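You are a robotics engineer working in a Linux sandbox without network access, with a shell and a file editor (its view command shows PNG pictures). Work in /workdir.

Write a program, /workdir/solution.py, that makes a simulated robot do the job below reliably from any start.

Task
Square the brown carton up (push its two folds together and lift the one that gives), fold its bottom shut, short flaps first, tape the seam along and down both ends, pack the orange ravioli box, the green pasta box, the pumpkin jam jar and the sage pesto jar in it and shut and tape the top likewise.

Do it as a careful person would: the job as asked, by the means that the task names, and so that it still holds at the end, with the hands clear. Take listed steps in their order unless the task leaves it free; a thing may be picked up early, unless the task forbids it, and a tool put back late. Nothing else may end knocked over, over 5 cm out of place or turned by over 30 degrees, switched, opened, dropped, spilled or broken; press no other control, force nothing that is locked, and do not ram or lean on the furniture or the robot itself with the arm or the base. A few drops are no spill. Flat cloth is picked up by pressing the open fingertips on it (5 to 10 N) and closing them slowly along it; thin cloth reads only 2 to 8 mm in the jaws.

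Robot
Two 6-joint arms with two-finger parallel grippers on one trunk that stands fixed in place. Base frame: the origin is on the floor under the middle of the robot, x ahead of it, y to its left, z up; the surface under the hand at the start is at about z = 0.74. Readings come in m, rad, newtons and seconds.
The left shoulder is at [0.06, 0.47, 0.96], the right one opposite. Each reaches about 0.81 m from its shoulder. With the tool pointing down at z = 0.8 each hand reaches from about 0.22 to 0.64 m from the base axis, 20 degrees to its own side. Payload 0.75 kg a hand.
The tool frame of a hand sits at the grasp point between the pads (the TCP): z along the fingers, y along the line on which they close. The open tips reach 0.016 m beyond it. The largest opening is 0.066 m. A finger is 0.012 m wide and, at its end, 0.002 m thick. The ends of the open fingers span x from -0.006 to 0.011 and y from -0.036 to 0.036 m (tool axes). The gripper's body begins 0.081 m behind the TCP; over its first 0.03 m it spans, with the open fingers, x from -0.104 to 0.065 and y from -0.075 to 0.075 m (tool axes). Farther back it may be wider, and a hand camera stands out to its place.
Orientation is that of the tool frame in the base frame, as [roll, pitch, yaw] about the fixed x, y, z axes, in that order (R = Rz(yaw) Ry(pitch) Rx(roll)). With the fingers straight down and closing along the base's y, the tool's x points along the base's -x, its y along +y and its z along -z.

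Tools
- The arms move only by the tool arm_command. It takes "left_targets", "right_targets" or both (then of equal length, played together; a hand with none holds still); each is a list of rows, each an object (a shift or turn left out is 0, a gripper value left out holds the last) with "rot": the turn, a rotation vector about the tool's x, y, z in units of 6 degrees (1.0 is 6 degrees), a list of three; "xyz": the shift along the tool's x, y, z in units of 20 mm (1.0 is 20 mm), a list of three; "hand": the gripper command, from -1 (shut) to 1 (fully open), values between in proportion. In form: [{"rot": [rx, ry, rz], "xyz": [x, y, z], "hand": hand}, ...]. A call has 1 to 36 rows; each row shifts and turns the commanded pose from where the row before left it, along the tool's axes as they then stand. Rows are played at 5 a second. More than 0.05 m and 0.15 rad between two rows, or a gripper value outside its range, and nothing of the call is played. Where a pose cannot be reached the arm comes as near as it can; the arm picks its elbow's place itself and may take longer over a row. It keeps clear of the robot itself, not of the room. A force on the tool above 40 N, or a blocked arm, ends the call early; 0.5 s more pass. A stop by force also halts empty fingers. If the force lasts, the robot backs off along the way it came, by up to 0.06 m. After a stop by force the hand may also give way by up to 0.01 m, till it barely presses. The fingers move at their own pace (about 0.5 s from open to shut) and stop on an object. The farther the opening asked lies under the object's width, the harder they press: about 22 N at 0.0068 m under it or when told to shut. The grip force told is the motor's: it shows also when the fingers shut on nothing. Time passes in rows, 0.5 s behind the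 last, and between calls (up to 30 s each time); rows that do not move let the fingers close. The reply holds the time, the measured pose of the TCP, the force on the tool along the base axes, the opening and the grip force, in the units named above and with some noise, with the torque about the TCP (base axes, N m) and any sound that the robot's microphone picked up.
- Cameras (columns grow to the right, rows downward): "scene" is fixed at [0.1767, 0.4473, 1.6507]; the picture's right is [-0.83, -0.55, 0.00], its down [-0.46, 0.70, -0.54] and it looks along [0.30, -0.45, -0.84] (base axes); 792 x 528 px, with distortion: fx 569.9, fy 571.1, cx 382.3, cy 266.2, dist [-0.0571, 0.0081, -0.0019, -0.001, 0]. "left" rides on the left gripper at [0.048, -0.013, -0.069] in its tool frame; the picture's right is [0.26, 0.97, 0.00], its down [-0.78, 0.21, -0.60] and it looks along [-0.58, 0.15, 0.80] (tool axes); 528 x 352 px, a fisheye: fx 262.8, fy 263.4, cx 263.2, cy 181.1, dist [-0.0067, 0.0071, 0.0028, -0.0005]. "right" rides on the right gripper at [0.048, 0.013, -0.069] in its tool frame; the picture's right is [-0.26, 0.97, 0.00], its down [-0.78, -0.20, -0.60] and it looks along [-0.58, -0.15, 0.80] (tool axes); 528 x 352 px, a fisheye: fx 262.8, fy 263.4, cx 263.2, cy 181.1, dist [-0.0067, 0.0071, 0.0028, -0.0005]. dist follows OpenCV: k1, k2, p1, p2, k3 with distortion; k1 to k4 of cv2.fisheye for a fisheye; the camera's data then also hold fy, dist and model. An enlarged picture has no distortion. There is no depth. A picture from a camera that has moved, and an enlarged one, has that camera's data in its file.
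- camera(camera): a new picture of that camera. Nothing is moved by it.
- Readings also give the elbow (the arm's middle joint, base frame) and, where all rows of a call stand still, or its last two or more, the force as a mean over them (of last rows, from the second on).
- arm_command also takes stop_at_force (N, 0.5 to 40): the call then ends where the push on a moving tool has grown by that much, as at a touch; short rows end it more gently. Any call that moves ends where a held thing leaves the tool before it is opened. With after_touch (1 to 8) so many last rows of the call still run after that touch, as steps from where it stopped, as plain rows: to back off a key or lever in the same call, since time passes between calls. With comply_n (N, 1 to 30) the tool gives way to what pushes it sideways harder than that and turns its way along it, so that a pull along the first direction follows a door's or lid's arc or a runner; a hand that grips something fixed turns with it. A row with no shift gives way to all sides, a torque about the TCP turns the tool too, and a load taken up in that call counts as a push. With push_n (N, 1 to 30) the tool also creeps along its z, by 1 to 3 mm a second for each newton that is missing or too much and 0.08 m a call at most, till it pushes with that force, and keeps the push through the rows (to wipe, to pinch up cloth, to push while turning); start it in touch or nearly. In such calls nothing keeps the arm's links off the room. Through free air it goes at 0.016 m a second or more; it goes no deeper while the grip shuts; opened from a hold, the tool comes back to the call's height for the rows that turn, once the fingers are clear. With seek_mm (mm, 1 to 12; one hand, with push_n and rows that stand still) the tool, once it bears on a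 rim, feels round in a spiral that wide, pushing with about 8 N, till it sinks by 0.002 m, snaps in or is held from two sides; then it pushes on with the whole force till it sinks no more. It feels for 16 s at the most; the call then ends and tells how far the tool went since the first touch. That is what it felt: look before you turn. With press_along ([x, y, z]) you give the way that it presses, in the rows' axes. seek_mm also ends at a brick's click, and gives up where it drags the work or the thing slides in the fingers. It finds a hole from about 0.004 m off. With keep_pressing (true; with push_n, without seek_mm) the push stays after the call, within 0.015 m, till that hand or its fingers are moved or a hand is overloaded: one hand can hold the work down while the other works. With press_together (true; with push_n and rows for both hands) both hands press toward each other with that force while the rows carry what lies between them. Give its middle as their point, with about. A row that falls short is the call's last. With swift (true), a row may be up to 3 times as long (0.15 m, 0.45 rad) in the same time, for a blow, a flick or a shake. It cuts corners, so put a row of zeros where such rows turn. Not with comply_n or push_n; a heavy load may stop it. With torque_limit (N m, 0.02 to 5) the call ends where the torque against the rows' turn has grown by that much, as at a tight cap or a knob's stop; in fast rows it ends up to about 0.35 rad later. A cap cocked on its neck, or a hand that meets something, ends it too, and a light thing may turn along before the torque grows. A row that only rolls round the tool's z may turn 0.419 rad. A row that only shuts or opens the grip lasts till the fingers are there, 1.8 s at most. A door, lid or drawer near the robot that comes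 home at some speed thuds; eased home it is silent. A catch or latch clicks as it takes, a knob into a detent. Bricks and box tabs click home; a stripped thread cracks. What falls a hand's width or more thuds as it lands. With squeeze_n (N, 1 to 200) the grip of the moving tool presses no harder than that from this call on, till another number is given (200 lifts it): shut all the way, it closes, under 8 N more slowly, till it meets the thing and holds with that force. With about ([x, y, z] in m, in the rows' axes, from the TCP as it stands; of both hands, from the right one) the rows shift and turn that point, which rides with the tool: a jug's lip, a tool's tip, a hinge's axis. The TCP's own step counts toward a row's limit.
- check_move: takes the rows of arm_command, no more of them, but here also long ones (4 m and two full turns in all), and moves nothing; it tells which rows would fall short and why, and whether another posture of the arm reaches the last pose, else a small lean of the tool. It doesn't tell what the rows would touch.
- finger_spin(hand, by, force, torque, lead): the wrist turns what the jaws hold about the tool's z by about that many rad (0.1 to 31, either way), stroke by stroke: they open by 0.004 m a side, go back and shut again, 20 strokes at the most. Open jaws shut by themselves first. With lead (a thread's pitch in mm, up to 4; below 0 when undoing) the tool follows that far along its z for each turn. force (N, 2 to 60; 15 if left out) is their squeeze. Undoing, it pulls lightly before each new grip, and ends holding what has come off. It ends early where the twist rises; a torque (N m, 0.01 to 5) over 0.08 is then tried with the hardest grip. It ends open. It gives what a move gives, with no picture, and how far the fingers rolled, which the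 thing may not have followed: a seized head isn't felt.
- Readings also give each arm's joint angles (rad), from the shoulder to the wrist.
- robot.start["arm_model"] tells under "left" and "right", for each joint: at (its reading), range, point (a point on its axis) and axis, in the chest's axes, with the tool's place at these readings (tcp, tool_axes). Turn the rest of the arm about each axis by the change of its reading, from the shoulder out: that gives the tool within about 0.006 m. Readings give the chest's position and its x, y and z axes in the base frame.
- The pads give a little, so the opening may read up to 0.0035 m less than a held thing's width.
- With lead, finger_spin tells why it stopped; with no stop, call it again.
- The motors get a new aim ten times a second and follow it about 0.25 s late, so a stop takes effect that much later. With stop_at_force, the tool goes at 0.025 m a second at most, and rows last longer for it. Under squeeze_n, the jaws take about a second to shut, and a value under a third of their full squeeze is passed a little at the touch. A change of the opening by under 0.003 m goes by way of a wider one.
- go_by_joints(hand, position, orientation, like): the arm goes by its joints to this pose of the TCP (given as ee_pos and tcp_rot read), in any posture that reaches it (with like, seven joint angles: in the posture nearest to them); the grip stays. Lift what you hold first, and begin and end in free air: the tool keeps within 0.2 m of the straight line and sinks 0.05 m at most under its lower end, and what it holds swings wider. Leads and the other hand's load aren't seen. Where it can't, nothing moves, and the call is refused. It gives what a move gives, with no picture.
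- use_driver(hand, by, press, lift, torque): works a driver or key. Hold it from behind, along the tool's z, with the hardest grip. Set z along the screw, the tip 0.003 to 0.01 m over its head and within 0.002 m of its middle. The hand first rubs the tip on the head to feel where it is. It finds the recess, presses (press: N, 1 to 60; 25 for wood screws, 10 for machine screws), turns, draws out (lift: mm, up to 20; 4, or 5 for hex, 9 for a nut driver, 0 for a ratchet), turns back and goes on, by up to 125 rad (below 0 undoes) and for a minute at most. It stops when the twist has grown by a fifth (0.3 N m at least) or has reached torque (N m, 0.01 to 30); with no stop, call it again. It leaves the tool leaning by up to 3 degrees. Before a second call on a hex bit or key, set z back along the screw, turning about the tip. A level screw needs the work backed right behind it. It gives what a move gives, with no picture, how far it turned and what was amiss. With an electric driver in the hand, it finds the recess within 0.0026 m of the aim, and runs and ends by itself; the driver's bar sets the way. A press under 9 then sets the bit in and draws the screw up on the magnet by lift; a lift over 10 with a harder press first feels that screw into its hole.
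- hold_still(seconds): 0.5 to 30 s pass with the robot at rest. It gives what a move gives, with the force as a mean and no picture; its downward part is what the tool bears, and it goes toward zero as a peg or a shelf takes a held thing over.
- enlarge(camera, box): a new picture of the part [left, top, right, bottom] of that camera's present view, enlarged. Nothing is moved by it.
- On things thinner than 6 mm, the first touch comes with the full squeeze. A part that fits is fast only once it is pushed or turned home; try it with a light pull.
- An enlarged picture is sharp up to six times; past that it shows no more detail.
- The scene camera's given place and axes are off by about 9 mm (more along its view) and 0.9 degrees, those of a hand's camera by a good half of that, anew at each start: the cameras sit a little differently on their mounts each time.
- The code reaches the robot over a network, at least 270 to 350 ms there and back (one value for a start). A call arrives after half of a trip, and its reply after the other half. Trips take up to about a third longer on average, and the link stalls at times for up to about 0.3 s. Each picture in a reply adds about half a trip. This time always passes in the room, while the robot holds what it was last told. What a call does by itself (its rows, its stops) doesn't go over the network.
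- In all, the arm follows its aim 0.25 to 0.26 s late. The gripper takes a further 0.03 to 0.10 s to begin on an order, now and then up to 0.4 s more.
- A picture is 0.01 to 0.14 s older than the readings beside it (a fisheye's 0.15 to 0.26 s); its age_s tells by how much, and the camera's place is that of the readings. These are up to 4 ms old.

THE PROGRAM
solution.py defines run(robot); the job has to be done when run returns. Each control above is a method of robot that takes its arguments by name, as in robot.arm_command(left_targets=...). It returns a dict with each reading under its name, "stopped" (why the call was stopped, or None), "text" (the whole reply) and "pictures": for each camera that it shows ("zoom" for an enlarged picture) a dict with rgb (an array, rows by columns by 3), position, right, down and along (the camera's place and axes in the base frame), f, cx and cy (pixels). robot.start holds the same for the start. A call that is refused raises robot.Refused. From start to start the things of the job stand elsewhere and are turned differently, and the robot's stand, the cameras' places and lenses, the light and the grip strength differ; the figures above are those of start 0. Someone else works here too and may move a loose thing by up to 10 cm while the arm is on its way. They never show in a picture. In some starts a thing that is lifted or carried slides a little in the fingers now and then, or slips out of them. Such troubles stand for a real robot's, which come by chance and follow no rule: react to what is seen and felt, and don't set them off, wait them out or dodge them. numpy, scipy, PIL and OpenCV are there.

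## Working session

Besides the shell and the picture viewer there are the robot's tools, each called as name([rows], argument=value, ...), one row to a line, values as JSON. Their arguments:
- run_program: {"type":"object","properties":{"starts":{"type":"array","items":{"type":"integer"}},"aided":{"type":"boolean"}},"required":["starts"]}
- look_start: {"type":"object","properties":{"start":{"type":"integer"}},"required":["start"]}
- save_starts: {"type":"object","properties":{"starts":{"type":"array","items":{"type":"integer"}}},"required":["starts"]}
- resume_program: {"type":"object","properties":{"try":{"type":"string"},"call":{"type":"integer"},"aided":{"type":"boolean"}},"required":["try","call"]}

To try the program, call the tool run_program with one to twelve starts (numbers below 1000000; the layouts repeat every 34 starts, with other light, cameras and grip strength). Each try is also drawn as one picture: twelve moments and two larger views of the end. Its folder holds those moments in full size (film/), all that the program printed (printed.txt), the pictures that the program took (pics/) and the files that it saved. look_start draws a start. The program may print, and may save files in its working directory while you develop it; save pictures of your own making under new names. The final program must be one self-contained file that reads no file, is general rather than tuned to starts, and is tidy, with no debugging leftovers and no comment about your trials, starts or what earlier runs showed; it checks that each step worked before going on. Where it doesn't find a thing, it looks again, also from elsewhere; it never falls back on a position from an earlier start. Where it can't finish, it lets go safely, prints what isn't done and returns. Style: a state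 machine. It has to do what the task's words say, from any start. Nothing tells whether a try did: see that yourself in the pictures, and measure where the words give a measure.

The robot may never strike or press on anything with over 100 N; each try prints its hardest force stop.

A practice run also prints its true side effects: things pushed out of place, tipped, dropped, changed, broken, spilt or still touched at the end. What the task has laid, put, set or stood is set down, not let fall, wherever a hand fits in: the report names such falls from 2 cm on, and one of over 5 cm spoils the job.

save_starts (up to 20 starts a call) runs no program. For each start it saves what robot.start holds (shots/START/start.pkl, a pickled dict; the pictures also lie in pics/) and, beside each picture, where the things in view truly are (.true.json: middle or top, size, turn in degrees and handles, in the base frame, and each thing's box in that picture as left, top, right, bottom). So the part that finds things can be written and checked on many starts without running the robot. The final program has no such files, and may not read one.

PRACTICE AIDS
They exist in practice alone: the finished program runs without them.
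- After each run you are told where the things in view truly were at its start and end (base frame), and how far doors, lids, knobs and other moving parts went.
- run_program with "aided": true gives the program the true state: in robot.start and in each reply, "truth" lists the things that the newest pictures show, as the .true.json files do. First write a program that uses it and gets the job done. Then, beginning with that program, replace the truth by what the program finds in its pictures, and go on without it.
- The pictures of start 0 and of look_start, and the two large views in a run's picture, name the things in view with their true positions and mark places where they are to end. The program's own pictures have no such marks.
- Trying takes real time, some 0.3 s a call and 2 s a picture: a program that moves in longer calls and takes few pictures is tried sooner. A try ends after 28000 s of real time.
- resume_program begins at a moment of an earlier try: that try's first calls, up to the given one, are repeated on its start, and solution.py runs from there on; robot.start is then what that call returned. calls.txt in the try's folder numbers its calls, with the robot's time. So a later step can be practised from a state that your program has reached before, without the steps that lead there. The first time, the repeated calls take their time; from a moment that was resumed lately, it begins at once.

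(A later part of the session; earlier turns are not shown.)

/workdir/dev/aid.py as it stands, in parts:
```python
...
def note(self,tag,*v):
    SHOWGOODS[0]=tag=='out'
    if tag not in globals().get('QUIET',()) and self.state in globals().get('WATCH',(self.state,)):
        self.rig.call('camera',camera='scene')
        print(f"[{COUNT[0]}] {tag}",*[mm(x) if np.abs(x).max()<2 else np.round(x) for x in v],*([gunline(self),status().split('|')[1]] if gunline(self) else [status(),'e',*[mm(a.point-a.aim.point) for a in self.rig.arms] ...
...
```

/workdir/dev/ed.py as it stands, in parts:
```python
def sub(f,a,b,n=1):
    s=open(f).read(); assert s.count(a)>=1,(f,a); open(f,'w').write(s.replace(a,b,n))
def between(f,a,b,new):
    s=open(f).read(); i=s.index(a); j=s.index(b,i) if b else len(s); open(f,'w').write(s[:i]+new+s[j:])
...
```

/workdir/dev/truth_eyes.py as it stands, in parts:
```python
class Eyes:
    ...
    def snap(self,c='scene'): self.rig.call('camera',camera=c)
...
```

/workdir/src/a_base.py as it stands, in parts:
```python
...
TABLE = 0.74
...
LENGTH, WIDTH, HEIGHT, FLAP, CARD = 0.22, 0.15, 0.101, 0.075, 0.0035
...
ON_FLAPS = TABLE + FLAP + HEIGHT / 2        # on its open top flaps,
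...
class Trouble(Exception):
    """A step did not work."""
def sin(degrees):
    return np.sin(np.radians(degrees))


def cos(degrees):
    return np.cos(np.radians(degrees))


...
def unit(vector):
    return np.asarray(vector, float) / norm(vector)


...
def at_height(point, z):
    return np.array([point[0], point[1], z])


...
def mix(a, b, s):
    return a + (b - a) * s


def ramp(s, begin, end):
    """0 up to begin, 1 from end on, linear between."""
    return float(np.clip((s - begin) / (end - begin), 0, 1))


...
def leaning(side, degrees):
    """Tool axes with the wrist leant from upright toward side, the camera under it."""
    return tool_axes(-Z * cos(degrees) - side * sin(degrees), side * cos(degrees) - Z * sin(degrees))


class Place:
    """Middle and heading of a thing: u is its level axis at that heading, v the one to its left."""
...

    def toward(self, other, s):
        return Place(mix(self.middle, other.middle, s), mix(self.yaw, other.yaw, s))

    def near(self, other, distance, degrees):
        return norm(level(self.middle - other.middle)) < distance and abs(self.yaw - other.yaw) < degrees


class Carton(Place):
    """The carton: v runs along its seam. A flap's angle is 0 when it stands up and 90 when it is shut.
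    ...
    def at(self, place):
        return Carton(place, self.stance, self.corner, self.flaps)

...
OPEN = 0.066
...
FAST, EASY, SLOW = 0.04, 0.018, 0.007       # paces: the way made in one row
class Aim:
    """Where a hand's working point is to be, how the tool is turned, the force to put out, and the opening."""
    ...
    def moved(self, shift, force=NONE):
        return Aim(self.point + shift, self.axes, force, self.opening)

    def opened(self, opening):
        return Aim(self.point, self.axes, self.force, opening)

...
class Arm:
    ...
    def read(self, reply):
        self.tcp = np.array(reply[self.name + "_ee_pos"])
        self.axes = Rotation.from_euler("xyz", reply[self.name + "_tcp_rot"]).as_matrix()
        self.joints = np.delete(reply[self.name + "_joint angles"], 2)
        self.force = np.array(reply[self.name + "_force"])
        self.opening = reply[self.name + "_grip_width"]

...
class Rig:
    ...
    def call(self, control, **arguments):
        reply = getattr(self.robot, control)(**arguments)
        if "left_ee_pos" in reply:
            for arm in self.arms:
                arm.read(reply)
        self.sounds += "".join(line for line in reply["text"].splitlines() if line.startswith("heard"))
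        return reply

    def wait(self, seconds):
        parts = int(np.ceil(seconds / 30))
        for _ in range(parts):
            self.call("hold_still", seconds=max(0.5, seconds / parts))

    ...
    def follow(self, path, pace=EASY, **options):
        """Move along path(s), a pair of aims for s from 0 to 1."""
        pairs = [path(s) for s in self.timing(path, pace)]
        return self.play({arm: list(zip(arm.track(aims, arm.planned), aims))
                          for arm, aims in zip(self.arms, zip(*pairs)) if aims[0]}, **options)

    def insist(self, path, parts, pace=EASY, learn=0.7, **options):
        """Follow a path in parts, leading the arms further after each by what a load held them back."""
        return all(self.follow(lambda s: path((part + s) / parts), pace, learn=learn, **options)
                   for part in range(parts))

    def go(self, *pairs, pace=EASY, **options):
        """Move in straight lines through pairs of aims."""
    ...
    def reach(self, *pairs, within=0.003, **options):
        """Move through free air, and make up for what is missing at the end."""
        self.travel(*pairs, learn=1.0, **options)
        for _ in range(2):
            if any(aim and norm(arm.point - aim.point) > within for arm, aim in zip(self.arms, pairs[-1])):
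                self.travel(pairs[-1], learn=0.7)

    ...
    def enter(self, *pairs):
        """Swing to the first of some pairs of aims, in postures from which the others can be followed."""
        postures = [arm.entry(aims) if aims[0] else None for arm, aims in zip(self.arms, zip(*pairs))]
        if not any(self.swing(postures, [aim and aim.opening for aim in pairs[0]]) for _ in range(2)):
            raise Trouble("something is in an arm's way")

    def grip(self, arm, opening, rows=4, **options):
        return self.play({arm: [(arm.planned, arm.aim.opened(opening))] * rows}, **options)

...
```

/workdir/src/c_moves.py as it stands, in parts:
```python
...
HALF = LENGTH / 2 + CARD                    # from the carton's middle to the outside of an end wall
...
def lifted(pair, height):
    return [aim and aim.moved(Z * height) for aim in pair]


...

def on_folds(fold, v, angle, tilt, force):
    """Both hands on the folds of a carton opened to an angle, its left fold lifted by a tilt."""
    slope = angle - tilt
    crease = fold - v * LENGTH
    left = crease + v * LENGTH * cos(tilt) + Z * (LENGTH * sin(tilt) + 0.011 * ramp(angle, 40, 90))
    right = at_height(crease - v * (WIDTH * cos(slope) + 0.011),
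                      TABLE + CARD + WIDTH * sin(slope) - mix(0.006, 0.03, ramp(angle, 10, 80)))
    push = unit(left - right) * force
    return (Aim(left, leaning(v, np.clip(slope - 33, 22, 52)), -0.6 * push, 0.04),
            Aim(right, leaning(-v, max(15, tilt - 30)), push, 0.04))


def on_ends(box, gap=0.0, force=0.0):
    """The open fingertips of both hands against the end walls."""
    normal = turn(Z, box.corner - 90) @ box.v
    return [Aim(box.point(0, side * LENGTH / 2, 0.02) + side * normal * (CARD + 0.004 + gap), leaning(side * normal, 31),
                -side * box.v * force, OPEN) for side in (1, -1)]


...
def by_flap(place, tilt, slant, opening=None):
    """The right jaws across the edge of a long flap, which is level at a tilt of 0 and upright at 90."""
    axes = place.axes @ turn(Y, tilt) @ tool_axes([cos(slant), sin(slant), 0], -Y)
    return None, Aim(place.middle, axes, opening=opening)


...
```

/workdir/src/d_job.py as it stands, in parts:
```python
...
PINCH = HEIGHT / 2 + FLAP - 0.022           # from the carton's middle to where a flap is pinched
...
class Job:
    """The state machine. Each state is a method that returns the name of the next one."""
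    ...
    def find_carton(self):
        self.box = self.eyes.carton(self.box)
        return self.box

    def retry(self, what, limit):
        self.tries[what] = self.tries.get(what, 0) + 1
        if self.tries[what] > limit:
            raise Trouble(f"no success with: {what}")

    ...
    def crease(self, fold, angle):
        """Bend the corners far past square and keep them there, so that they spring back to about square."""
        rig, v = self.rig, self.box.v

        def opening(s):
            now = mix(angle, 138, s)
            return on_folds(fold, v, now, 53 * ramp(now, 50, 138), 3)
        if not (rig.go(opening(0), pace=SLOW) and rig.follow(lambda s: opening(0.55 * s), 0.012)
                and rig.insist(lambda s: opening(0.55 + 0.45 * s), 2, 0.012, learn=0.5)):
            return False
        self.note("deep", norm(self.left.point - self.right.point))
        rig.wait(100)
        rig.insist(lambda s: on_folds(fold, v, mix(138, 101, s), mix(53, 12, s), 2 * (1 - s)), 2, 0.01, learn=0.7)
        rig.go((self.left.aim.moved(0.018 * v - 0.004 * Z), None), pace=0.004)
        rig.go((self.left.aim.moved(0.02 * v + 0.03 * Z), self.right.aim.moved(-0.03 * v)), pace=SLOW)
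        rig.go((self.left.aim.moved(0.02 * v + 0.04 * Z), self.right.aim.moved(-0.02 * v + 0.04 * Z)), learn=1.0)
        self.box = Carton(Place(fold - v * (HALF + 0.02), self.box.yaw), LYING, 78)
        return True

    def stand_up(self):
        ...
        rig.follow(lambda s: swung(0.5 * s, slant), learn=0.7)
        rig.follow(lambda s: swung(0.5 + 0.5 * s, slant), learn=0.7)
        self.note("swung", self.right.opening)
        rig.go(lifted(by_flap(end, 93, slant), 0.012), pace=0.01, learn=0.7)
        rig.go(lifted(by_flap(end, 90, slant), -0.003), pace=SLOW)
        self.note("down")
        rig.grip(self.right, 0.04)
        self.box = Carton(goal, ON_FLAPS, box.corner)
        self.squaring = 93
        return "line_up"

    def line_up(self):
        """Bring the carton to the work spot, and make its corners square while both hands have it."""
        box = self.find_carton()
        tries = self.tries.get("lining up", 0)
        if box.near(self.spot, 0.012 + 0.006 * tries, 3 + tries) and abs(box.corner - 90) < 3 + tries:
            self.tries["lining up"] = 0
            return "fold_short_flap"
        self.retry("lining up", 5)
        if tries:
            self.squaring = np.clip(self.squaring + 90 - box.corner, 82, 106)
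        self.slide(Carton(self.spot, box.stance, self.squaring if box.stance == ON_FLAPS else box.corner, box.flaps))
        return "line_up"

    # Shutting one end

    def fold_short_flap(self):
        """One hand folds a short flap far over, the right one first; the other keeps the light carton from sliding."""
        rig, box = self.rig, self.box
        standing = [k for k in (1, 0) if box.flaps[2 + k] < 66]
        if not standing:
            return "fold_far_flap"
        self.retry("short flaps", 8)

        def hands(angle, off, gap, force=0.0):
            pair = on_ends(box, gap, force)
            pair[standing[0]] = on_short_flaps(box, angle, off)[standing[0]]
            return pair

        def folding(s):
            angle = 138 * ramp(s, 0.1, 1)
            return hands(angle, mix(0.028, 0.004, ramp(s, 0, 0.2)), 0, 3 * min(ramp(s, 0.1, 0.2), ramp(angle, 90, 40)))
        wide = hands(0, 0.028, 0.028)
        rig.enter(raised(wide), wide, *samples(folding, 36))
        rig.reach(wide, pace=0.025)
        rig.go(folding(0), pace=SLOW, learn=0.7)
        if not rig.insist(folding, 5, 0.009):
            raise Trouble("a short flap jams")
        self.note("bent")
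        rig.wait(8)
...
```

```bash
cd /workdir && for d in runs/056_*; do echo $d; awk '/stand_up done/{exit} /given|deep|!|square_up done/{print}' $d/out.txt | cut -c1-120; done; cat dev/log.py; cat dev/pics.py
```

```text
runs/056_start0
[46] given 23 100 [-2.  9.  0.] [ 1. -7. -3.]  lw=43 | [ 479 -164  795] 8 t0 e [2 0 1] [-7 21  1]
[51] deep 168  lw=135 | [ 482 -166  911] 12 t62 e [-4 -4  5] [ 7 -2 15]
  ! 57 [] stopped in row 3 (left hand): the force on the tool passed its limit at 47 N (the readings
== square_up done [65] 192s  lw=76 | [465 -60 820] 7 t2
runs/056_start1
[27] given 16 96 [-3.  7.  0.] [-0. -5. -7.]  lw=39 | [ 354 -210  794] 14 t1 e [ 3 -2  1] [-11  12  -2]
[29] given 22  lw=45 | [ 353 -207  797] 14 t1 e [ 3 -3  1] [-14  17  -2]
[34] deep 166  lw=135 | [ 362 -204  910] 17 t61 e [-1 -2 -1] [10 -1 17]
  ! 40 [] stopped in row 3 (left hand): the force on the tool passed its limit at 52 N (the readings
== square_up done [48] 169s  lw=74 | [ 337 -132  819] 15 t2
runs/056_start14
[29] given 22 96 [-5.  9.  6.] [ 1. -4. -6.]  lw=39 | [382 -78 795] 15 t1 e [ 2 -1  0] [-12  18  -3]
[31] given 29  lw=46 | [380 -74 798] 15 t0 e [ 2 -1  0] [-16  24  -2]
[36] deep 167  lw=133 | [390 -70 909] 17 t61 e [ 0  1 -1] [ 6  1 12]
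  ! 41 [] stopped in row 8 (left hand): the force on the tool passed its limit at 51 N (the readings
runs/056_start19
[44] given 15 98 [-3. 10. -1.] [ 0. -5. -7.]  lw=32 | [ 348 -255  792] 3 t2 e [-2 -3  2] [-5 10 -1]
[46] given 21  lw=39 | [ 346 -252  795] 3 t0 e [-2 -4  2] [-8 15  0]
  ! 50 [] stopped in row 3 (right hand): the force on the tool passed its limit at 47 N (the reading
== square_up done [56] 83s  lw=44 | [ 346 -212  798] -1 t2
[69] deep 168  lw=135 | [ 348 -200  910] -1 t62 e [-1 -2  2] [-1  1  0]
== square_up done [83] 224s  lw=92 | [ 347 -144  822] 3 t2
runs/056_start23
[39] given 12 97 [-3.  7.  0.] [ 1. -5. -5.]  lw=31 | [ 367 -262  794] 18 t3 e [ 0 -3  1] [-7  7 -1]
[41] given 21  lw=41 | [ 364 -258  798] 18 t1 e [-1 -3  1] [-12  15  -1]
[46] deep 172  lw=134 | [ 366 -251  910] 20 t63 e [-2 -1  1] [ 7 -5 14]
  ! 52 [] stopped in row 4 (left hand): the force on the tool passed its limit at 44 N (the readings
== square_up done [60] 190s  lw=73 | [ 337 -166  815] 19 t0
runs/056_start24
[42] given 22 100 [-4. 10.  1.] [ 1. -7. -3.]  lw=42 | [ 474 -184  794] 19 t0 e [ 3 -4  1] [-13  18   1]
[44] given 29  lw=48 | [ 472 -178  800] 19 t0 e [ 2 -5  1] [-16  27   8]
[49] deep 168  lw=133 | [ 476 -188  908] 20 t60 e [-1 -3  2] [ 5 -4 20]
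  ! 55 [] stopped in row 4 (left hand): the force on the tool passed its limit at 60 N (the readings
== square_up done [63] 194s  lw=74 | [ 448 -102  819] 18 t2
runs/056_start27
[28] given 15 99 [ 1.  4. -0.] [-1. -5. -6.]  lw=35 | [ 397 -164  794] -4 t2 e [-1 -4  1] [-1 11  0]
[30] given 20  lw=41 | [ 397 -161  798] -4 t1 e [-1 -4  0] [-1 17  1]
[35] deep 170  lw=131 | [ 401 -156  910] -2 t65 e [0 1 4] [ 7 -3 11]
  ! 41 [] stopped in row 3 (left hand): the force on the tool passed its limit at 46 N (the readings
== square_up done [49] 167s  lw=67 | [412 -68 816] -8 t3
runs/056_start3
[42] given 14 98 [-2.  7. -2.] [-0. -6. -6.]  lw=31 | [ 376 -112  794] -2 t3 e [-2 -4  2] [ 0  7 -1]
[44] given 21  lw=39 | [ 376 -109  798] -2 t1 e [-2 -5  2] [ 0 14  1]
  ! 46 [] stopped in row 11 (right hand): the force on the tool passed its limit at 40 N (the readin
== square_up done [52] 73s  lw=19 | [ 386 -114  768] -2 t0
[63] deep 174  lw=135 | [390 -84 906] 3 t56 e [ 1  6 -2] [11 -5 18]
  ! 69 [] stopped in row 3 (left hand): the force on the tool passed its limit at 48 N (the readings
== square_up done [77] 211s  lw=77 | [380 -10 820] -2 t2
runs/056_start5
[38] given 18 100 [ 0.  4. -0.] [-1. -5. -7.]  lw=40 | [ 340 -161  796] 3 t1 e [-3 -3  1] [-6 14  1]
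[40] given 23  lw=45 | [ 338 -158  799] 2 t1 e [-3 -4  1] [-8 19  2]
  ! 44 [] stopped in row 5 (right hand): the force on the tool passed its limit at 40 N (the reading
== square_up done [50] 78s  lw=72 | [ 378 -137  814] -18 t180
runs/056_start9
[28] given 19 101 [ 4.  2. -2.] [-1. -4. -7.]  lw=38 | [ 413 -131  796] -14 t2 e [-6 -3  0] [4 9 3]
[30] given 25  lw=44 | [ 414 -127  798] -14 t1 e [-6 -4  1] [ 6 15  3]
  ! 32 [] stopped in row 11 (right hand): the force on the tool passed its limit at 40 N (the readin
  ! 33 ['heard: thud'] 
== square_up done [38] 52s  lw=22 | [ 423 -119  772] -16 t0
[49] deep 175  lw=135 | [441 -92 906] -16 t54 e [  4  13 -10] [10 -2 17]
== square_up done [63] 191s  lw=92 | [440 -57 819] -17 t0
# log.py RUNDIR from to : calls with tips, forces, stretch
import sys,glob,pickle,numpy as np
from scipy.spatial.transform import Rotation as R
run=sorted(glob.glob(f'/workdir/runs/{sys.argv[1]}*'))[-1]; a,b=map(int,sys.argv[2:4]); hs=sys.argv[4:] or ['left','right']
for n,c,k,r,A in pickle.load(open(run+'/log.pkl','rb'))['log']:
    if a<=n<=b and c not in('camera','enlarge'):
        s=f'{n}'
        for h in hs:
            p=np.array(r[h+'_ee_pos']); M=R.from_euler('xyz',r[h+'_tcp_rot']).as_matrix(); w=p-0.1997*M[:,2]-[0.06,0.47 if h=='left' else -0.47,0.96]
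            s+=f" | {(A[h][1]*1000).round().astype(int)} e{((A[h][1]-A[h][0])*1000).round().astype(int)} F{np.round(r[h+'_force']).astype(int)} s{np.linalg.norm(w)*1000:.0f}"
        print(' '.join(s.split()),(r['stopped'] or '')[:70])
# pics.py RUN cols width crop(l,t,r,b or -) calls... : pictures of those calls -> tmp/a.png
import sys,glob,pickle
from PIL import Image,ImageDraw
run=sorted(glob.glob(f'/workdir/runs/{sys.argv[1]}*'))[-1]; cols=int(sys.argv[2]); w=int(sys.argv[3]); crop=None if sys.argv[4]=='-' else tuple(map(int,sys.argv[4].split(',')))
calls=[e[0] for e in pickle.load(open(run+'/log.pkl','rb'))['log'] if e[1] in('camera','enlarge')]
fs=sorted(f for f in glob.glob(run+'/pics/*.png') if not f.split('/')[-1].startswith('000')); M=dict(zip(calls[::-1],fs[::-1]))
ims=[]
for a in sys.argv[5:]:
    for n in ([k for k in calls if int(a.split("-")[0])<=k<=int(a.split("-")[1])] if "-" in a else [min(calls,key=lambda k:abs(k-int(a)))]):
        im=Image.open(M[n]).convert('RGB')
        if crop and 'scene' in M[n]: im=im.crop(crop)
        im=im.resize((w,int(w*im.height/im.width)),Image.LANCZOS); ImageDraw.Draw(im).text((2,2),str(n),fill=(0,255,0),font_size=16); ims.append(im)
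h=max(i.height for i in ims); W=Image.new('RGB',(cols*w,h*((len(ims)+cols-1)//cols)))
for j,im in enumerate(ims): W.paste(im,((j%cols)*w,(j//cols)*h))
W.save('/workdir/tmp/a.png')
```

```bash
cd /workdir && python3 dev/log.py 056_start0 48 62; echo; python3 dev/log.py 056_start9 46 58; echo; python3 dev/log.py 056_start14 34 44;  echo; python3 dev/log.py 056_start9 28 33; python3 dev/log.py 056_start5 38 45; ls runs/056_start0 runs/056_start0/film
```

```text
48 | [457 -23 851] e[ 3 1 -6] F[ 13 -10 -2] s536 | [ 504 -294 867] e[10 -9 14] F[-1 -8 3] s476 
49 | [459 -50 890] e[ 2 2 -9] F[ 1 2 -5] s539 | [ 502 -270 878] e[11 -6 19] F[-4 -8 7] s480 
50 | [460 -91 938] e[-4 -4 5] F[-12 13 0] s553 | [ 494 -244 878] e[ 7 -2 15] F[ 4 -4 18] s477 
52 | [463 -94 943] e[ 0 -6 10] F[-1 3 4] s555 | [ 493 -245 874] e[ 6 -3 11] F[-1 -6 14] s475 
53 | [465 -93 946] e[ 2 -6 12] F[1 3 5] s556 | [ 493 -245 871] e[ 5 -3 8] F[-2 -6 11] s475 
54 | [465 -93 947] e[ 2 -6 14] F[2 3 6] s556 | [ 492 -245 868] e[ 4 -3 5] F[-2 -6 9] s475 
55 | [465 -94 949] e[ 2 -6 16] F[1 2 6] s556 | [ 491 -245 866] e[ 4 -3 3] F[-1 -5 8] s475 
56 | [462 -41 919] e[ 7 -6 44] F[ 3 4 14] s506 | [ 493 -244 868] e[ 6 -7 4] F[ -6 -12 15] s485 
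57 | [464 -35 915] e[ 14 -30 112] F[-8 8 5] s502 | [ 493 -246 868] e[ 7 -14 5] F[ 2 -2 3] s485 stopped in row 3 (left hand): the force on the tool passed its limit a
58 | [461 -18 900] e[ 0 0 -12] F[ 9 -1 4] s488 | [ 494 -247 868] e[ 0 -1 0] F[ 1 -3 3] s485 
59 | [455 -1 914] e[ -3 -3 -27] F[12 -9 -4] s479 | [ 489 -274 854] e[ -9 2 -14] F[ 9 4 -2] s476 
60 | [453 18 956] e[ -2 -4 -26] F[10 -9 -2] s475 | [ 494 -293 891] e[ -7 3 -17] F[-1 0 -7] s484 
61 | [ 455 24 1030] e[0 2 0] F[ 1 0 -6] s491 | [ 502 -297 1030] e[ 0 -2 0] F[-2 0 -5] s540 
62 | [ 333 27 1086] e[-3 -1 1] F[ 0 0 -6] s538 | [ 329 -220 1122] e[-2 0 5] F[8 6 6] s484 

46 | [478 60 833] e[ 6 10 -5] F[17 -2 -1] s544 | [ 402 -222 863] e[ 8 -3 14] F[-12 -18 18] s389 
47 | [469 28 888] e[ 6 5 -3] F[ 0 7 -3] s549 | [ 411 -193 876] e[10 2 18] F[ -9 -12 17] s412 
48 | [456 -6 924] e[ 4 13 -10] F[-12 21 -2] s554 | [ 419 -171 880] e[10 -2 17] F[ 1 -15 25] s410 
50 | [460 -9 931] e[ 8 10 -2] F[6 9 5] s556 | [ 418 -171 878] e[ 9 -2 15] F[ -3 -15 17] s408 
51 | [460 -9 934] e[8 9 1] F[ 3 10 6] s555 | [ 417 -171 877] e[ 8 -2 14] F[ -2 -13 16] s408 
52 | [459 -10 937] e[7 8 3] F[ 3 10 7] s555 | [ 417 -170 876] e[ 8 -1 13] F[ -2 -13 14] s408 
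53 | [459 -11 940] e[6 7 6] F[ 2 10 7] s555 | [ 416 -170 875] e[ 8 -1 12] F[ -2 -12 13] s407 
54 | [479 40 899] e[12 8 23] F[ 8 9 14] s532 | [ 419 -155 880] e[ 9 9 17] F[ -5 -14 26] s440 
55 | [470 59 797] e[-5 -2 -6] F[6 3 3] s522 | [ 401 -154 837] e[-11 5 -27] F[ -9 -11 4] s443 
56 | [470 72 793] e[-10 -6 -6] F[ 5 -4 0] s520 | [ 399 -152 835] e[-13 7 -29] F[-6 -6 1] s443 
57 | [474 92 820] e[-11 -5 -10] F[12 -7 -6] s515 | [ 398 -183 851] e[ -5 5 -13] F[ 9 7 -2] s418 
58 | [481 111 858] e[-10 -6 -11] F[ 7 -4 -5] s514 | [ 393 -202 892] e[ -5 5 -11] F[ 9 6 -3] s415 

34 | [355 40 893] e[ 4 3 -4] F[ 0 0 -5] s390 | [ 424 -166 873] e[ 8 -2 14] F[ -7 -10 6] s465 
35 | [361 5 928] e[ 0 1 -1] F[-6 9 2] s404 | [ 415 -144 875] e[ 6 1 12] F[ 5 -3 17] s461 
37 | [364 2 934] e[ 3 -2 5] F[0 3 5] s408 | [ 414 -145 871] e[5 0 9] F[ 1 -7 15] s460 
38 | [365 1 937] e[ 4 -3 7] F[0 4 5] s408 | [ 414 -146 869] e[ 4 -1 6] F[ 1 -6 14] s460 
39 | [365 1 939] e[ 4 -3 9] F[-1 3 7] s408 | [ 413 -146 867] e[ 4 -1 4] F[ 0 -6 11] s460 
40 | [366 1 940] e[ 5 -3 10] F[-1 4 8] s408 | [ 412 -146 865] e[ 3 -1 2] F[ 1 -7 10] s459 
41 | [354 49 913] e[ 9 -6 41] F[-3 7 4] s350 | [ 415 -147 868] e[ 7 -7 4] F[ 2 -1 4] s472 stopped in row 8 (left hand): the force on the tool passed its limit a
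42 | [351 64 914] e[ 2 -2 6] F[ 6 -8 -5] s334 | [ 415 -147 868] e[0 0 0] F[3 1 1] s472 
43 | [345 83 944] e[ 2 -2 5] F[ 6 -7 -3] s324 | [ 421 -173 858] e[ -4 2 -10] F[ 7 5 -1] s465 
44 | [337 102 986] e[ 1 -1 7] F[ 6 -8 -1] s322 | [ 427 -193 892] e[ -3 1 -15] F[ 0 1 -6] s472 

29 | [453 42 747] e[-6 -4 1] F[ 2 3 -1] s541 | [ 385 -293 851] e[ 6 15 3] F[-1 -4 -5] s342 
31 | [458 46 746] e[ 5 5 -2] F[12 -2 -2] s541 | [ 385 -297 836] e[ 8 -8 7] F[ -2 -17 14] s340 
32 | [463 45 834] e[ 16 27 -25] F[-5 6 2] s537 | [ 396 -263 858] e[ 7 -25 6] F[3 1 1] s370 stopped in row 11 (right hand): the force on the tool passed its limit
33 | [467 73 835] e[-3 -1 -9] F[13 -9 -4] s527 | [ 388 -296 865] e[-1 -4 -3] F[ 8 4 -3] s355 
39 | [322 5 748] e[-3 -4 1] F[0 4 0] s458 | [ 350 -326 847] e[-8 19 2] F[-1 -4 -5] s326 
41 | [321 5 748] e[-1 0 1] F[-3 8 -3] s460 | [ 356 -336 829] e[3 1 3] F[ 2 -4 7] s319 
42 | [326 -16 853] e[ 2 2 -5] F[ 7 -2 0] s450 | [ 358 -287 867] e[11 -6 15] F[ -6 -15 14] s340 
43 | [328 -46 894] e[ 1 0 -5] F[ 1 2 -4] s458 | [ 358 -263 879] e[13 -3 19] F[ -8 -15 21] s349 
44 | [325 -74 923] e[ -5 8 -11] F[ 2 -4 0] s467 | [ 357 -243 882] e[13 -5 19] F[-4 -5 4] s350 stopped in row 5 (right hand): the force on the tool passed its limit 
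45 | [317 -44 933] e[-6 0 0] F[ 6 -8 -4] s442 | [ 358 -274 885] e[-2 -1 -8] F[ 9 4 -4] s345 
runs/056_start0:
calls.txt
film
film.png
log.pkl
out.txt
pics
printed.txt
solution.py

runs/056_start0/film:
00_0s.png
01_15s.png
02_38s.png
03_52s.png
04_65s.png
05_100s.png
06_188s.png
07_211s.png
08_237s.png
09_261s.png
10_293s.png
11_319s.png
```

```bash
cd /workdir && cat dev/ed.py && cat > tmp/exp1.py <<'EOF'


def crease(self, fold, angle):
    rig, v = self.rig, self.box.v
    def opening(s):
        now = mix(angle, 138, s)
        return on_folds(fold, v, now, 53 * ramp(now, 50, 138), 3)
    def show(t):
        self.note(t, self.left.point, self.right.point, self.left.force, self.right.force)
        rig.call('enlarge',camera='scene',box=[330,120,690,360]); self.eyes.snap('left')
    rig.go(opening(0), pace=SLOW); show('start')
    rig.follow(lambda s: opening(0.55 * s), 0.012); show('half')
    rig.insist(lambda s: opening(0.55 + 0.45 * s), 2, 0.012, learn=0.5); show('deep')
    rig.wait(100)
    for k in range(4):
        ok=rig.follow(lambda s: on_folds(fold, v, mix(138, 101, (k+s)/4), mix(53, 12, (k+s)/4), 2 * (1 - (k+s)/4)), 0.01, learn=0.35); show(f'rel{k}')
        if not ok: break
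    raise Trouble('end')
Job.crease=crease
EOF
./mk -t tmp/exp1.py
```

```text
def sub(f,a,b,n=1):
    s=open(f).read(); assert s.count(a)>=1,(f,a); open(f,'w').write(s.replace(a,b,n))
def between(f,a,b,new):
    s=open(f).read(); i=s.index(a); j=s.index(b,i) if b else len(s); open(f,'w').write(s[:i]+new+s[j:])
A,B,C,D='src/a_base.py','src/b_eyes.py','src/c_moves.py','src/d_job.py'
```

run_program(starts=[14,1], aided=true)

```text
start 14: the program ran to its end; ended at 179 s after 64 calls; force stops 1, the hardest at 51 N; side effects: pc carton is still touched; pc carton right is still touched; picture: runs/057_start14/film.png
truly, at the start (base frame, m): brown carton middle [0.369, -0.03, 0.742], turned -72.0 degrees; orange ravioli box middle [0.518, 0.282, 0.768], turned -83.0 degrees; brown carton inside top [0.327, -0.044, 0.818], turned -72.0 degrees; green pasta box middle [0.424, 0.271, 0.768], turned -83.0 degrees; pumpkin jam jar middle [0.314, 0.306, 0.772], turned -83.0 degrees; sage pesto jar middle [0.325, 0.211, 0.772], turned -83.0 degrees; gift board middle [0.414, 0.27, 0.744], turned -83.0 degrees; brown carton left wall middle [0.358, 0.004, 0.748], turned to 2.0 degrees (shut 90.0, open 0.0); brown carton left bottom flap middle [0.278, -0.023, 0.748], turned to 0.0 degrees (shut 90.0, open 0.0); brown carton front bottom flap middle [0.285, -0.058, 0.742], turned to 0.0 degrees (shut 90.0, open 0.0); brown carton left top flap middle [0.439, 0.031, 0.748], turned to 0.0 degrees (shut 90.0, open 0.0); brown carton front top flap middle [0.454, -0.002, 0.742], turned to 0.0 degrees (shut 90.0, open 0.0); brown carton back wall middle [0.417, -0.172, 0.751], turned to 178.0 degrees (shut 90.0, open 0.0); brown carton back bottom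 flap middle [0.332, -0.2, 0.751], turned to 0.0 degrees (shut 90.0, open 0.0); brown carton back top flap middle [0.501, -0.144, 0.751], turned to 0.0 degrees (shut 90.0, open 0.0); brown carton right bottom flap middle [0.347, -0.232, 0.744], turned to -0.0 degrees (shut 90.0, open 0.0)
truly, at the end (base frame, m): brown carton middle [0.379, -0.016, 0.818], turned -76.0 degrees; orange ravioli box middle [0.518, 0.282, 0.768], turned -83.0 degrees; green pasta box middle [0.424, 0.271, 0.768], turned -83.0 degrees; pumpkin jam jar middle [0.314, 0.306, 0.772], turned -83.0 degrees; sage pesto jar middle [0.325, 0.211, 0.772], turned -83.0 degrees; brown carton left wall middle [0.366, 0.036, 0.968], turned to 115.0 degrees (shut 90.0, open 0.0); brown carton right wall middle [0.404, -0.12, 0.813], turned to 115.0 degrees (shut 90.0, open 0.0); brown carton left bottom flap middle [0.284, 0.016, 0.968], turned to 0.0 degrees (shut 90.0, open 0.0); brown carton back wall middle [0.391, -0.068, 0.962], turned to 65.0 degrees (shut 90.0, open 0.0); brown carton left top flap middle [0.449, 0.056, 0.968], turned to 0.0 degrees (shut 90.0, open 0.0); brown carton right top flap middle [0.487, -0.099, 0.812], turned to -0.0 degrees (shut 90.0, open 0.0); brown carton right bottom flap middle [0.322, -0.14, 0.812], turned to -0.0 degrees (shut 90.0, open 0.0); brown carton back top flap middle [0.478, -0.046, 0.962], turned to 0.0 degrees (shut 90.0, open 0.0); brown carton back bottom flap middle [0.305, -0.089, 0.962], turned to 0.0 degrees (shut 90.0, open 0.0); brown carton front bottom flap middle [0.293, -0.037, 0.818], turned to -0.0 degrees (shut 90.0, open 0.0); brown carton front top flap middle [0.465, 0.005, 0.818], turned to 0.0 degrees (shut 90.0, open 0.0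)
truly, parts that move: brown carton left wall turns from 90 (shut) to 0 (open) degrees: 2 at the start, 2 to 134 on the way, 115 at the end; brown carton left bottom flap turns from 90 (shut) to 0 (open) degrees: 0 at the start, 0 to 0 on the way, 0 at the end; brown carton front bottom flap turns from 90 (shut) to 0 (open) degrees: 0 at the start, 0 to 0 on the way, -0 at the end; brown carton left top flap turns from 90 (shut) to 0 (open) degrees: 0 at the start, 0 to 0 on the way, 0 at the end; brown carton front top flap turns from 90 (shut) to 0 (open) degrees: 0 at the start, 0 to 0 on the way, 0 at the end; brown carton back wall turns from 90 (shut) to 0 (open) degrees: 178 at the start, 46 to 178 on the way, 65 at the end; brown carton back bottom flap turns from 90 (shut) to 0 (open) degrees: 0 at the start, 0 to 0 on the way, 0 at the end; brown carton back top flap turns from 90 (shut) to 0 (open) degrees: 0 at the start, 0 to 0 on the way, 0 at the end

start 1: the program ran to its end; ended at 169 s after 59 calls; force stops 1, the hardest at 45 N; side effects: pc carton is still touched; pc carton right is still touched; pc carton back is still touched; picture: runs/057_start1/film.png
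truly, at the start (base frame, m): brown carton middle [0.34, -0.163, 0.742], turned -75.0 degrees; orange ravioli box middle [0.569, 0.083, 0.768], turned -94.0 degrees; brown carton inside top [0.297, -0.175, 0.818], turned -75.0 degrees; green pasta box middle [0.474, 0.089, 0.768], turned -94.0 degrees; pumpkin jam jar middle [0.373, 0.145, 0.772], turned -94.0 degrees; sage pesto jar middle [0.366, 0.049, 0.772], turned -94.0 degrees; brown carton back wall middle [0.38, -0.307, 0.751], turned to 178.0 degrees (shut 90.0, open 0.0); brown carton left wall middle [0.331, -0.129, 0.748], turned to 2.0 degrees (shut 90.0, open 0.0); brown carton front bottom flap middle [0.255, -0.186, 0.742], turned to 0.0 degrees (shut 90.0, open 0.0); brown carton front top flap middle [0.426, -0.139, 0.742], turned to 0.0 degrees (shut 90.0, open 0.0); brown carton back bottom flap middle [0.294, -0.331, 0.751], turned to 0.0 degrees (shut 90.0, open 0.0); brown carton back top flap middle [0.466, -0.284, 0.751], turned to 0.0 degrees (shut 90.0, open 0.0); brown carton left bottom flap middle [0.249, -0.151, 0.748], turned to 0.0 degrees (shut 90.0, open 0.0); brown carton left top flap middle [0.413, -0.106, 0.748], turned to 0.0 degrees (shut 90.0, open 0.0); gift board middle [0.464, 0.09, 0.744], turned -94.0 degrees; carton leaflet middle [0.676, -0.268, 0.873], turned -105.0 degrees
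truly, at the end (base frame, m): brown carton middle [0.351, -0.142, 0.831], turned -77.0 degrees; orange ravioli box middle [0.569, 0.083, 0.768], turned -94.0 degrees; green pasta box middle [0.474, 0.089, 0.768], turned -94.0 degrees; pumpkin jam jar middle [0.373, 0.145, 0.772], turned -94.0 degrees; sage pesto jar middle [0.366, 0.049, 0.772], turned -94.0 degrees; brown carton left wall middle [0.345, -0.117, 0.989], turned to 116.4 degrees (shut 90.0, open 0.0); brown carton right wall middle [0.375, -0.242, 0.807], turned to 116.4 degrees (shut 90.0, open 0.0); brown carton back wall middle [0.369, -0.216, 0.965], turned to 63.6 degrees (shut 90.0, open 0.0); brown carton left bottom flap middle [0.263, -0.136, 0.989], turned to 0.0 degrees (shut 90.0, open 0.0); brown carton left top flap middle [0.428, -0.097, 0.989], turned to 0.0 degrees (shut 90.0, open 0.0); brown carton right bottom flap middle [0.292, -0.261, 0.807], turned to 0.1 degrees (shut 90.0, open 0.0); brown carton right top flap middle [0.457, -0.222, 0.807], turned to -0.0 degrees (shut 90.0, open 0.0); brown carton back bottom flap middle [0.282, -0.236, 0.965], turned to 0.0 degrees (shut 90.0, open 0.0); brown carton back top flap middle [0.455, -0.195, 0.965], turned to 0.0 degrees (shut 90.0, open 0.0); brown carton front bottom flap middle [0.265, -0.163, 0.831], turned to 0.3 degrees (shut 90.0, open 0.0); brown carton front top flap middle [0.438, -0.122, 0.831], turned to 0.0 degrees (shut 90.0, open 0.0)
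truly, parts that move: brown carton back wall turns from 90 (shut) to 0 (open) degrees: 178 at the start, 45.7 to 178 on the way, 63.6 at the end; brown carton left wall turns from 90 (shut) to 0 (open) degrees: 2 at the start, 2 to 134.3 on the way, 116.4 at the end; brown carton front bottom flap turns from 90 (shut) to 0 (open) degrees: 0 at the start, 0 to 0.4 on the way, 0.3 at the end; brown carton front top flap turns from 90 (shut) to 0 (open) degrees: 0 at the start, 0 to 0 on the way, 0 at the end; brown carton back bottom flap turns from 90 (shut) to 0 (open) degrees: 0 at the start, 0 to 0 on the way, 0 at the end; brown carton back top flap turns from 90 (shut) to 0 (open) degrees: 0 at the start, 0 to 0 on the way, 0 at the end; brown carton left bottom flap turns from 90 (shut) to 0 (open) degrees: 0 at the start, 0 to 0 on the way, 0 at the end; brown carton left top flap turns from 90 (shut) to 0 (open) degrees: 0 at the start, 0 to 0 on the way, 0 at the end
```

```bash
cd /workdir && ./o 057 start 12 200; ls runs/057_start1/pics | tail -22 | tr '\n' ' '; python3 dev/pics.py 057_start1 4 400 - 37-59
```

```text
--- runs/057_start1
[32] start [313 -43 741] [402 -381 828] [-9 17 6] [1 -8 9] lw=36 | [361 -212 788] 15 t0
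[36] half [323 -62 845] [394 -332 866] [4 -4 -2] [-2 -14 12] lw=88 | [362 -196 861] 15 t29
[41] deep [334 -128 929] [384 -280 879] [-6 9 1] [-0 -10 32] lw=134 | [365 -202 910] 16 t62
[49] rel0 [327 -104 928] [382 -282 866] [1 -2 8] [1 -14 17] lw=123 | [360 -190 904] 14 t62
[53] rel1 [326 -84 915] [382 -281 867] [-7 10 24] [2 -12 19] lw=117 | [358 -180 899] 13 t56
 ! 56 [] row 3 (left hand):  45 N 
[57] rel2 [327 -81 913] [382 -281 868] [-1 5 3] [0 -2 2] lw=116 | [360 -179 898] 13 t55
TROUBLE end
--- runs/057_start14
[37] start [333 84 746] [442 -235 841] [-6 7 -2] [-3 -4 2] lw=44 | [391 -76 798] 17 t1
[41] half [340 63 851] [427 -188 868] [6 -7 -3] [4 -2 1] lw=93 | [388 -64 866] 16 t31
[46] deep [357 3 929] [411 -143 876] [-6 8 2] [-2 -4 10] lw=134 | [389 -70 910] 15 t61
[54] rel0 [353 28 921] [410 -142 874] [2 -0 5] [-5 -11 9] lw=125 | [387 -56 903] 14 t56
[58] rel1 [348 50 903] [411 -141 875] [-11 19 30] [-4 -13 14] lw=117 | [384 -44 894] 14 t48
 ! 61 [] row 2 (left hand):  51 N 
[62] rel2 [348 57 894] [412 -141 876] [-5 9 2] [1 -1 6] lw=115 | [385 -42 890] 14 t44
TROUBLE end
047_zoom.json 047_zoom.png 048_left.json 048_left.png 058_scene.json 058_scene.png 059_zoom.json 059_zoom.png 060_left.json 060_left.png 062_scene.json 062_scene.png 063_zoom.json 063_zoom.png 064_left.json 064_left.png 066_scene.json 066_scene.png 067_zoom.json 067_zoom.png 068_left.json 068_left.png 
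```

View /workdir/tmp/a.png

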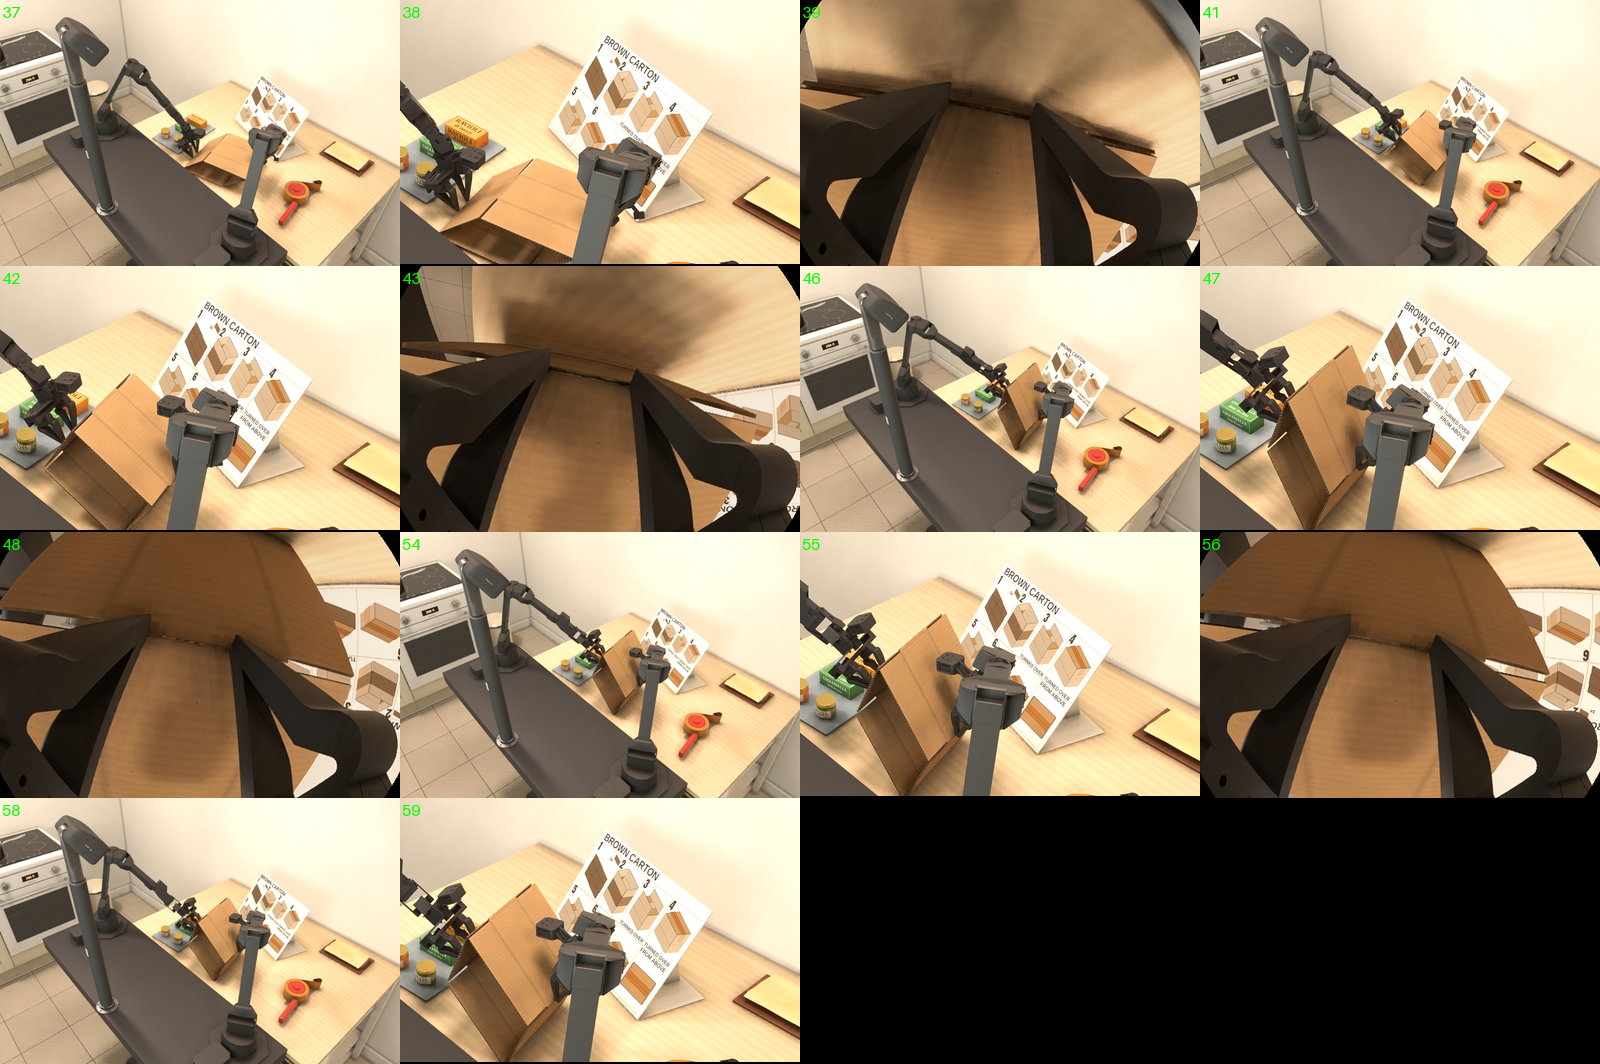

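```bash
cd /workdir && cat > tmp/p.py <<'EOF'
exec(open('dev/ed.py').read())
between(C,'def on_folds','def on_ends','''def on_folds(fold, v, angle, tilt, force):
    """Both hands in the grooves of the folds of a carton opened to an angle, its left fold lifted by a tilt."""
    slope = angle - tilt
    crease = fold - v * LENGTH
    left = crease + LENGTH * (v * cos(tilt) + Z * sin(tilt))
    right = at_height(crease - v * (WIDTH * cos(slope) + 0.011), TABLE + WIDTH * sin(slope) - 0.005)
    push = unit(left - right) * force
    return (Aim(left, leaning(v, np.clip(max(slope - 33, tilt - 10), 22, 52)), -0.6 * push, 0.04),
            Aim(right, leaning(-v, max(15, tilt - 30)), push, 0.04))


def on_corner(held, side, corner, gap=0.0):
    """The shut left fingertips on the left wall, across from the middle of the long wall that is held (1: the far one)."""
    point = held.point(-side * 0.12 * sin(corner), side * 0.12 * cos(corner) + HALF + gap, 0.025)
    return Aim(point, leaning(held.v, 36), opening=0.0), None


''')
sub(D,'return on_folds(fold, v, now, 53 * ramp(now, 50, 138), 3)','return on_folds(fold, v, now, 62 * ramp(now, 50, 138), 3)')
sub(D,'''rig.insist(lambda s: on_folds(fold, v, mix(138, 101, s), mix(53, 12, s), 2 * (1 - s)), 2, 0.01, learn=0.7)
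''','''rig.insist(lambda s: on_folds(fold, v, mix(138, 96, s), mix(62, 12, s), 2 * (1 - s)), 3, 0.01, learn=0.5)
        self.note("eased", self.left.force, self.right.force)
''')
between(D,'''        self.squaring = 93
''','    # Shutting one end','''        return "line_up"

    def line_up(self):
        """Bring the carton to the work spot, with its corners square."""
        box = self.find_carton()
        tries = self.tries.get("lining up", 0)
        if not box.near(self.spot, 0.016 + 0.004 * tries, 4 + tries):
            (self.shift if box.stance == ON_FLAPS else self.slide)(box.at(self.spot))
        elif abs(box.corner - 91) > 3.5 + tries / 2 and box.stance == ON_FLAPS:
            self.true_up(1 if box.corner < 90 else -1)
        else:
            self.tries["lining up"] = 0
            return "fold_short_flap"
        self.retry("lining up", 8)
        return "line_up"

    def shift(self, goal):
        """Lift the open carton by its near flap, and set it down at a goal."""
        rig = self.rig
        grasp, end = (by_flap(Place(box.long_wall(-1).point(up=PINCH), box.yaw), 90, 0) for box in (self.box, goal))
        rig.enter((None, grasp[1].moved(0.07 * Z).opened(OPEN)), end)
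        rig.reach(lifted(grasp, 0.04), grasp)
        rig.grip(self.right, 0.0, 3)
        rig.go(lifted(grasp, 0.018), lifted(end, 0.018), pace=0.01, learn=1.0)
        rig.go(lifted(end, -0.003), pace=SLOW)
        rig.grip(self.right, 0.04)
        self.box = goal

    def true_up(self, side):
        """Hold one long flap and push the other long wall along, a little past square, for the corners spring back."""
        rig, box = self.rig, self.box
        held = box.long_wall(side)
        grasp = by_flap(Place(held.point(0, -0.04, PINCH), held.yaw), 90, 0, OPEN)[1]
        beside = on_corner(held, side, box.corner, 0.03)[0]
        rig.enter((beside.moved(0.14 * Z + 0.02 * held.v), grasp.moved(0.07 * Z)), (beside, grasp))
        rig.reach((beside, grasp.moved(0.04 * Z)), (beside, grasp), pace=0.025)
        rig.grip(self.right, 0.0, 3)
        rig.insist(lambda s: on_corner(held, side, mix(box.corner - 10 * side, 93 + 7 * side, s)), 2, SLOW)
        self.note("pushed")
        rig.go(on_corner(held, side, 90 - 10 * side, 0.02), pace=SLOW)
        rig.grip(self.right, 0.04)
        self.box = Carton(Place(held.point(-side * WIDTH / 2), held.yaw), ON_FLAPS, 91, box.flaps)

''')
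sub(A,'''    def toward(self, other, s):
        return Carton(super()''','''    def long_wall(self, side):
        """The middle of the far (1) or the near (-1) wall."""
        return Place(self.point(side * WIDTH / 2 * sin(self.corner), -side * WIDTH / 2 * cos(self.corner)), self.yaw)

    def toward(self, other, s):
        return Carton(super()''')
EOF
python3 tmp/p.py && ./mk -t -s next_good && cat dev/fake.py | head -60 && timeout 100 python3 dev/fake.py 0 3 | tail -20
```

```text
# dry run of solution.py against a kinematic stand-in: fake.py START... | fake.py -r
import sys,glob,pickle,runpy,os,json,io,contextlib,numpy as np
sys.path.insert(0,'/workdir/dev'); import lib0 as L
from scipy.spatial.transform import Rotation as Rot
class Fake:
    class Refused(Exception): pass
    def __init__(s,a):
        log=[]
        if a=='-r':
            run,n=open('/workdir/tmp/resume').read().split(); log=[e for e in pickle.load(open(f"/workdir/{run}/log.pkl","rb"))["log"] if e[0]<=int(n)]; a=run.split('start')[-1]
        s.st=st=int(a); s.start=pickle.load(open(f'/workdir/shots/{st%34}/start.pkl','rb')); s.pics=dict(s.start['pictures']); s.T={}
        for f in glob.glob(f'/workdir/shots/{st%34}/pics/*.true.json'): s.T.update({t['name']:t for t in json.load(open(f))['things']})
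        for e in log: s.start.update(e[3]); s.T.update({t['name']:t for t in e[3].get('truth',[])})
        s.start['truth']=list(s.T.values()); s.r=dict(s.start); s.clock=0; s.n=0; s.said=set()
        s.P={h:(np.array(s.r[h+'_ee_pos']),Rot.from_euler('xyz',s.r[h+'_tcp_rot']).as_matrix()) for h in L.SIDES}
        s.q={h:np.array(s.r[h+'_joint angles'])[[0,1,3,4,5,6]] for h in L.SIDES}
    def reply(s,dt=0.4,**k):
        s.clock+=dt; r=dict(s.r,text='',stopped=None,clock=s.clock,pictures={}); r.update(k)
        for h in L.SIDES:
            r[h+'_ee_pos']=s.P[h][0].tolist(); r[h+'_tcp_rot']=Rot.from_matrix(s.P[h][1]).as_euler('xyz').tolist(); q=s.q[h].tolist(); r[h+'_joint angles']=q[:2]+[0]+q[2:]
        return r
    def say(s,key,*t):
        if key not in s.said: s.said.add(key); print('FAKE',s.st,*key,*t,file=sys.__stdout__)
    def arm_command(s,**k):
        s.n+=1; st=sys._getframe(1)
        while st and st.f_code.co_name!='step': st=st.f_back
        st=st.f_locals['self'].state if st else ''
        for i in range(36):
          for h in L.SIDES:
            rows=k.get(h+'_targets',[])
            if i<len(rows):
                row=rows[i]; d=np.array(row['xyz'])*0.02; w=np.radians(6)*np.array(row['rot']); p,R=s.P[h]
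                if 'hand' in row: s.r[h+'_grip_width']=max(0.051,(row['hand']+1)*0.033)
                if np.linalg.norm(d)>0.05 or np.linalg.norm(w)>0.15: s.say((st,h,'step'),d,w)
                s.P[h]=(p+R@d,R@L.rmat(w)); q=L.ik(h,*s.P[h],near=s.q[h])
                if L.reach(h,*s.P[h])>0.592: s.say((st,h,'reach'),round(L.reach(h,*s.P[h]),3),(s.P[h][0]*1000).round())
                if q is not None:
                    if L.margin(q)<0.03: s.say((st,h,'limit'),q.round(2))
                    if np.abs(q-s.q[h]).max()>0.6: s.say((st,h,'jump'),s.q[h].round(2),q.round(2))
                    s.q[h]=q
        return s.reply(0.85+0.2*max(len(k.get(h+'_targets',[])) for h in L.SIDES))
    def go_by_joints(s,hand,position,orientation,like):
        s.P[hand]=(np.array(position),Rot.from_euler('xyz',orientation).as_matrix()); s.q[hand]=np.delete(like,2); s.say((hand,'flip',s.n),s.q[hand].round(2)); return s.reply(4)
    def camera(s,camera): return s.reply(pictures={camera:s.pics[camera]})
    def enlarge(s,camera,box): return s.reply(pictures={'zoom':s.pics[camera]})
    def hold_still(s,seconds): return s.reply(seconds)
os.chdir("/workdir/tmp"); import signal; signal.alarm(100)
for a in sys.argv[1:]:
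    F=Fake(a); G=runpy.run_path('/workdir/solution.py')['run'].__globals__ if 0 else {}
    exec(compile(open('/workdir/solution.py').read().replace('raise Trouble(f"no succ','raise  Trouble(f"no succ').replace('raise Trouble(','str(').replace('if given > ','if 1 or given > '),'solution.py','exec'),G); exec(open('/workdir/dev/fake_eyes.py').read(),G); G['FAKE']=F
    with contextlib.redirect_stdout(io.StringIO()) as o: G['run'](F)
    print('FAKE',a,'done',round(F.clock),'s',F.n,'calls',open('out.txt').read().strip().split('\n')[-1][:60])
FAKE 0 left flip 424 [ 0.84  0.5   1.86 -1.07 -0.63  2.3 ]
FAKE 0 left flip 434 [ 1.17  0.31  1.2  -0.02  1.18  0.05]
FAKE 0 done 890 s 447 calls == spread_flap done [507] 890s  lw=2 | [ 490 -212  746] -7 t
FAKE 3 left flip 419 [ 0.84  0.5   1.86 -1.07 -0.63  2.3 ]
FAKE 3 left flip 429 [ 1.17  0.31  1.2  -0.02  1.18  0.05]
FAKE 3 done 880 s 442 calls == spread_flap done [502] 880s  lw=2 | [ 380 -127  746] -16 
```

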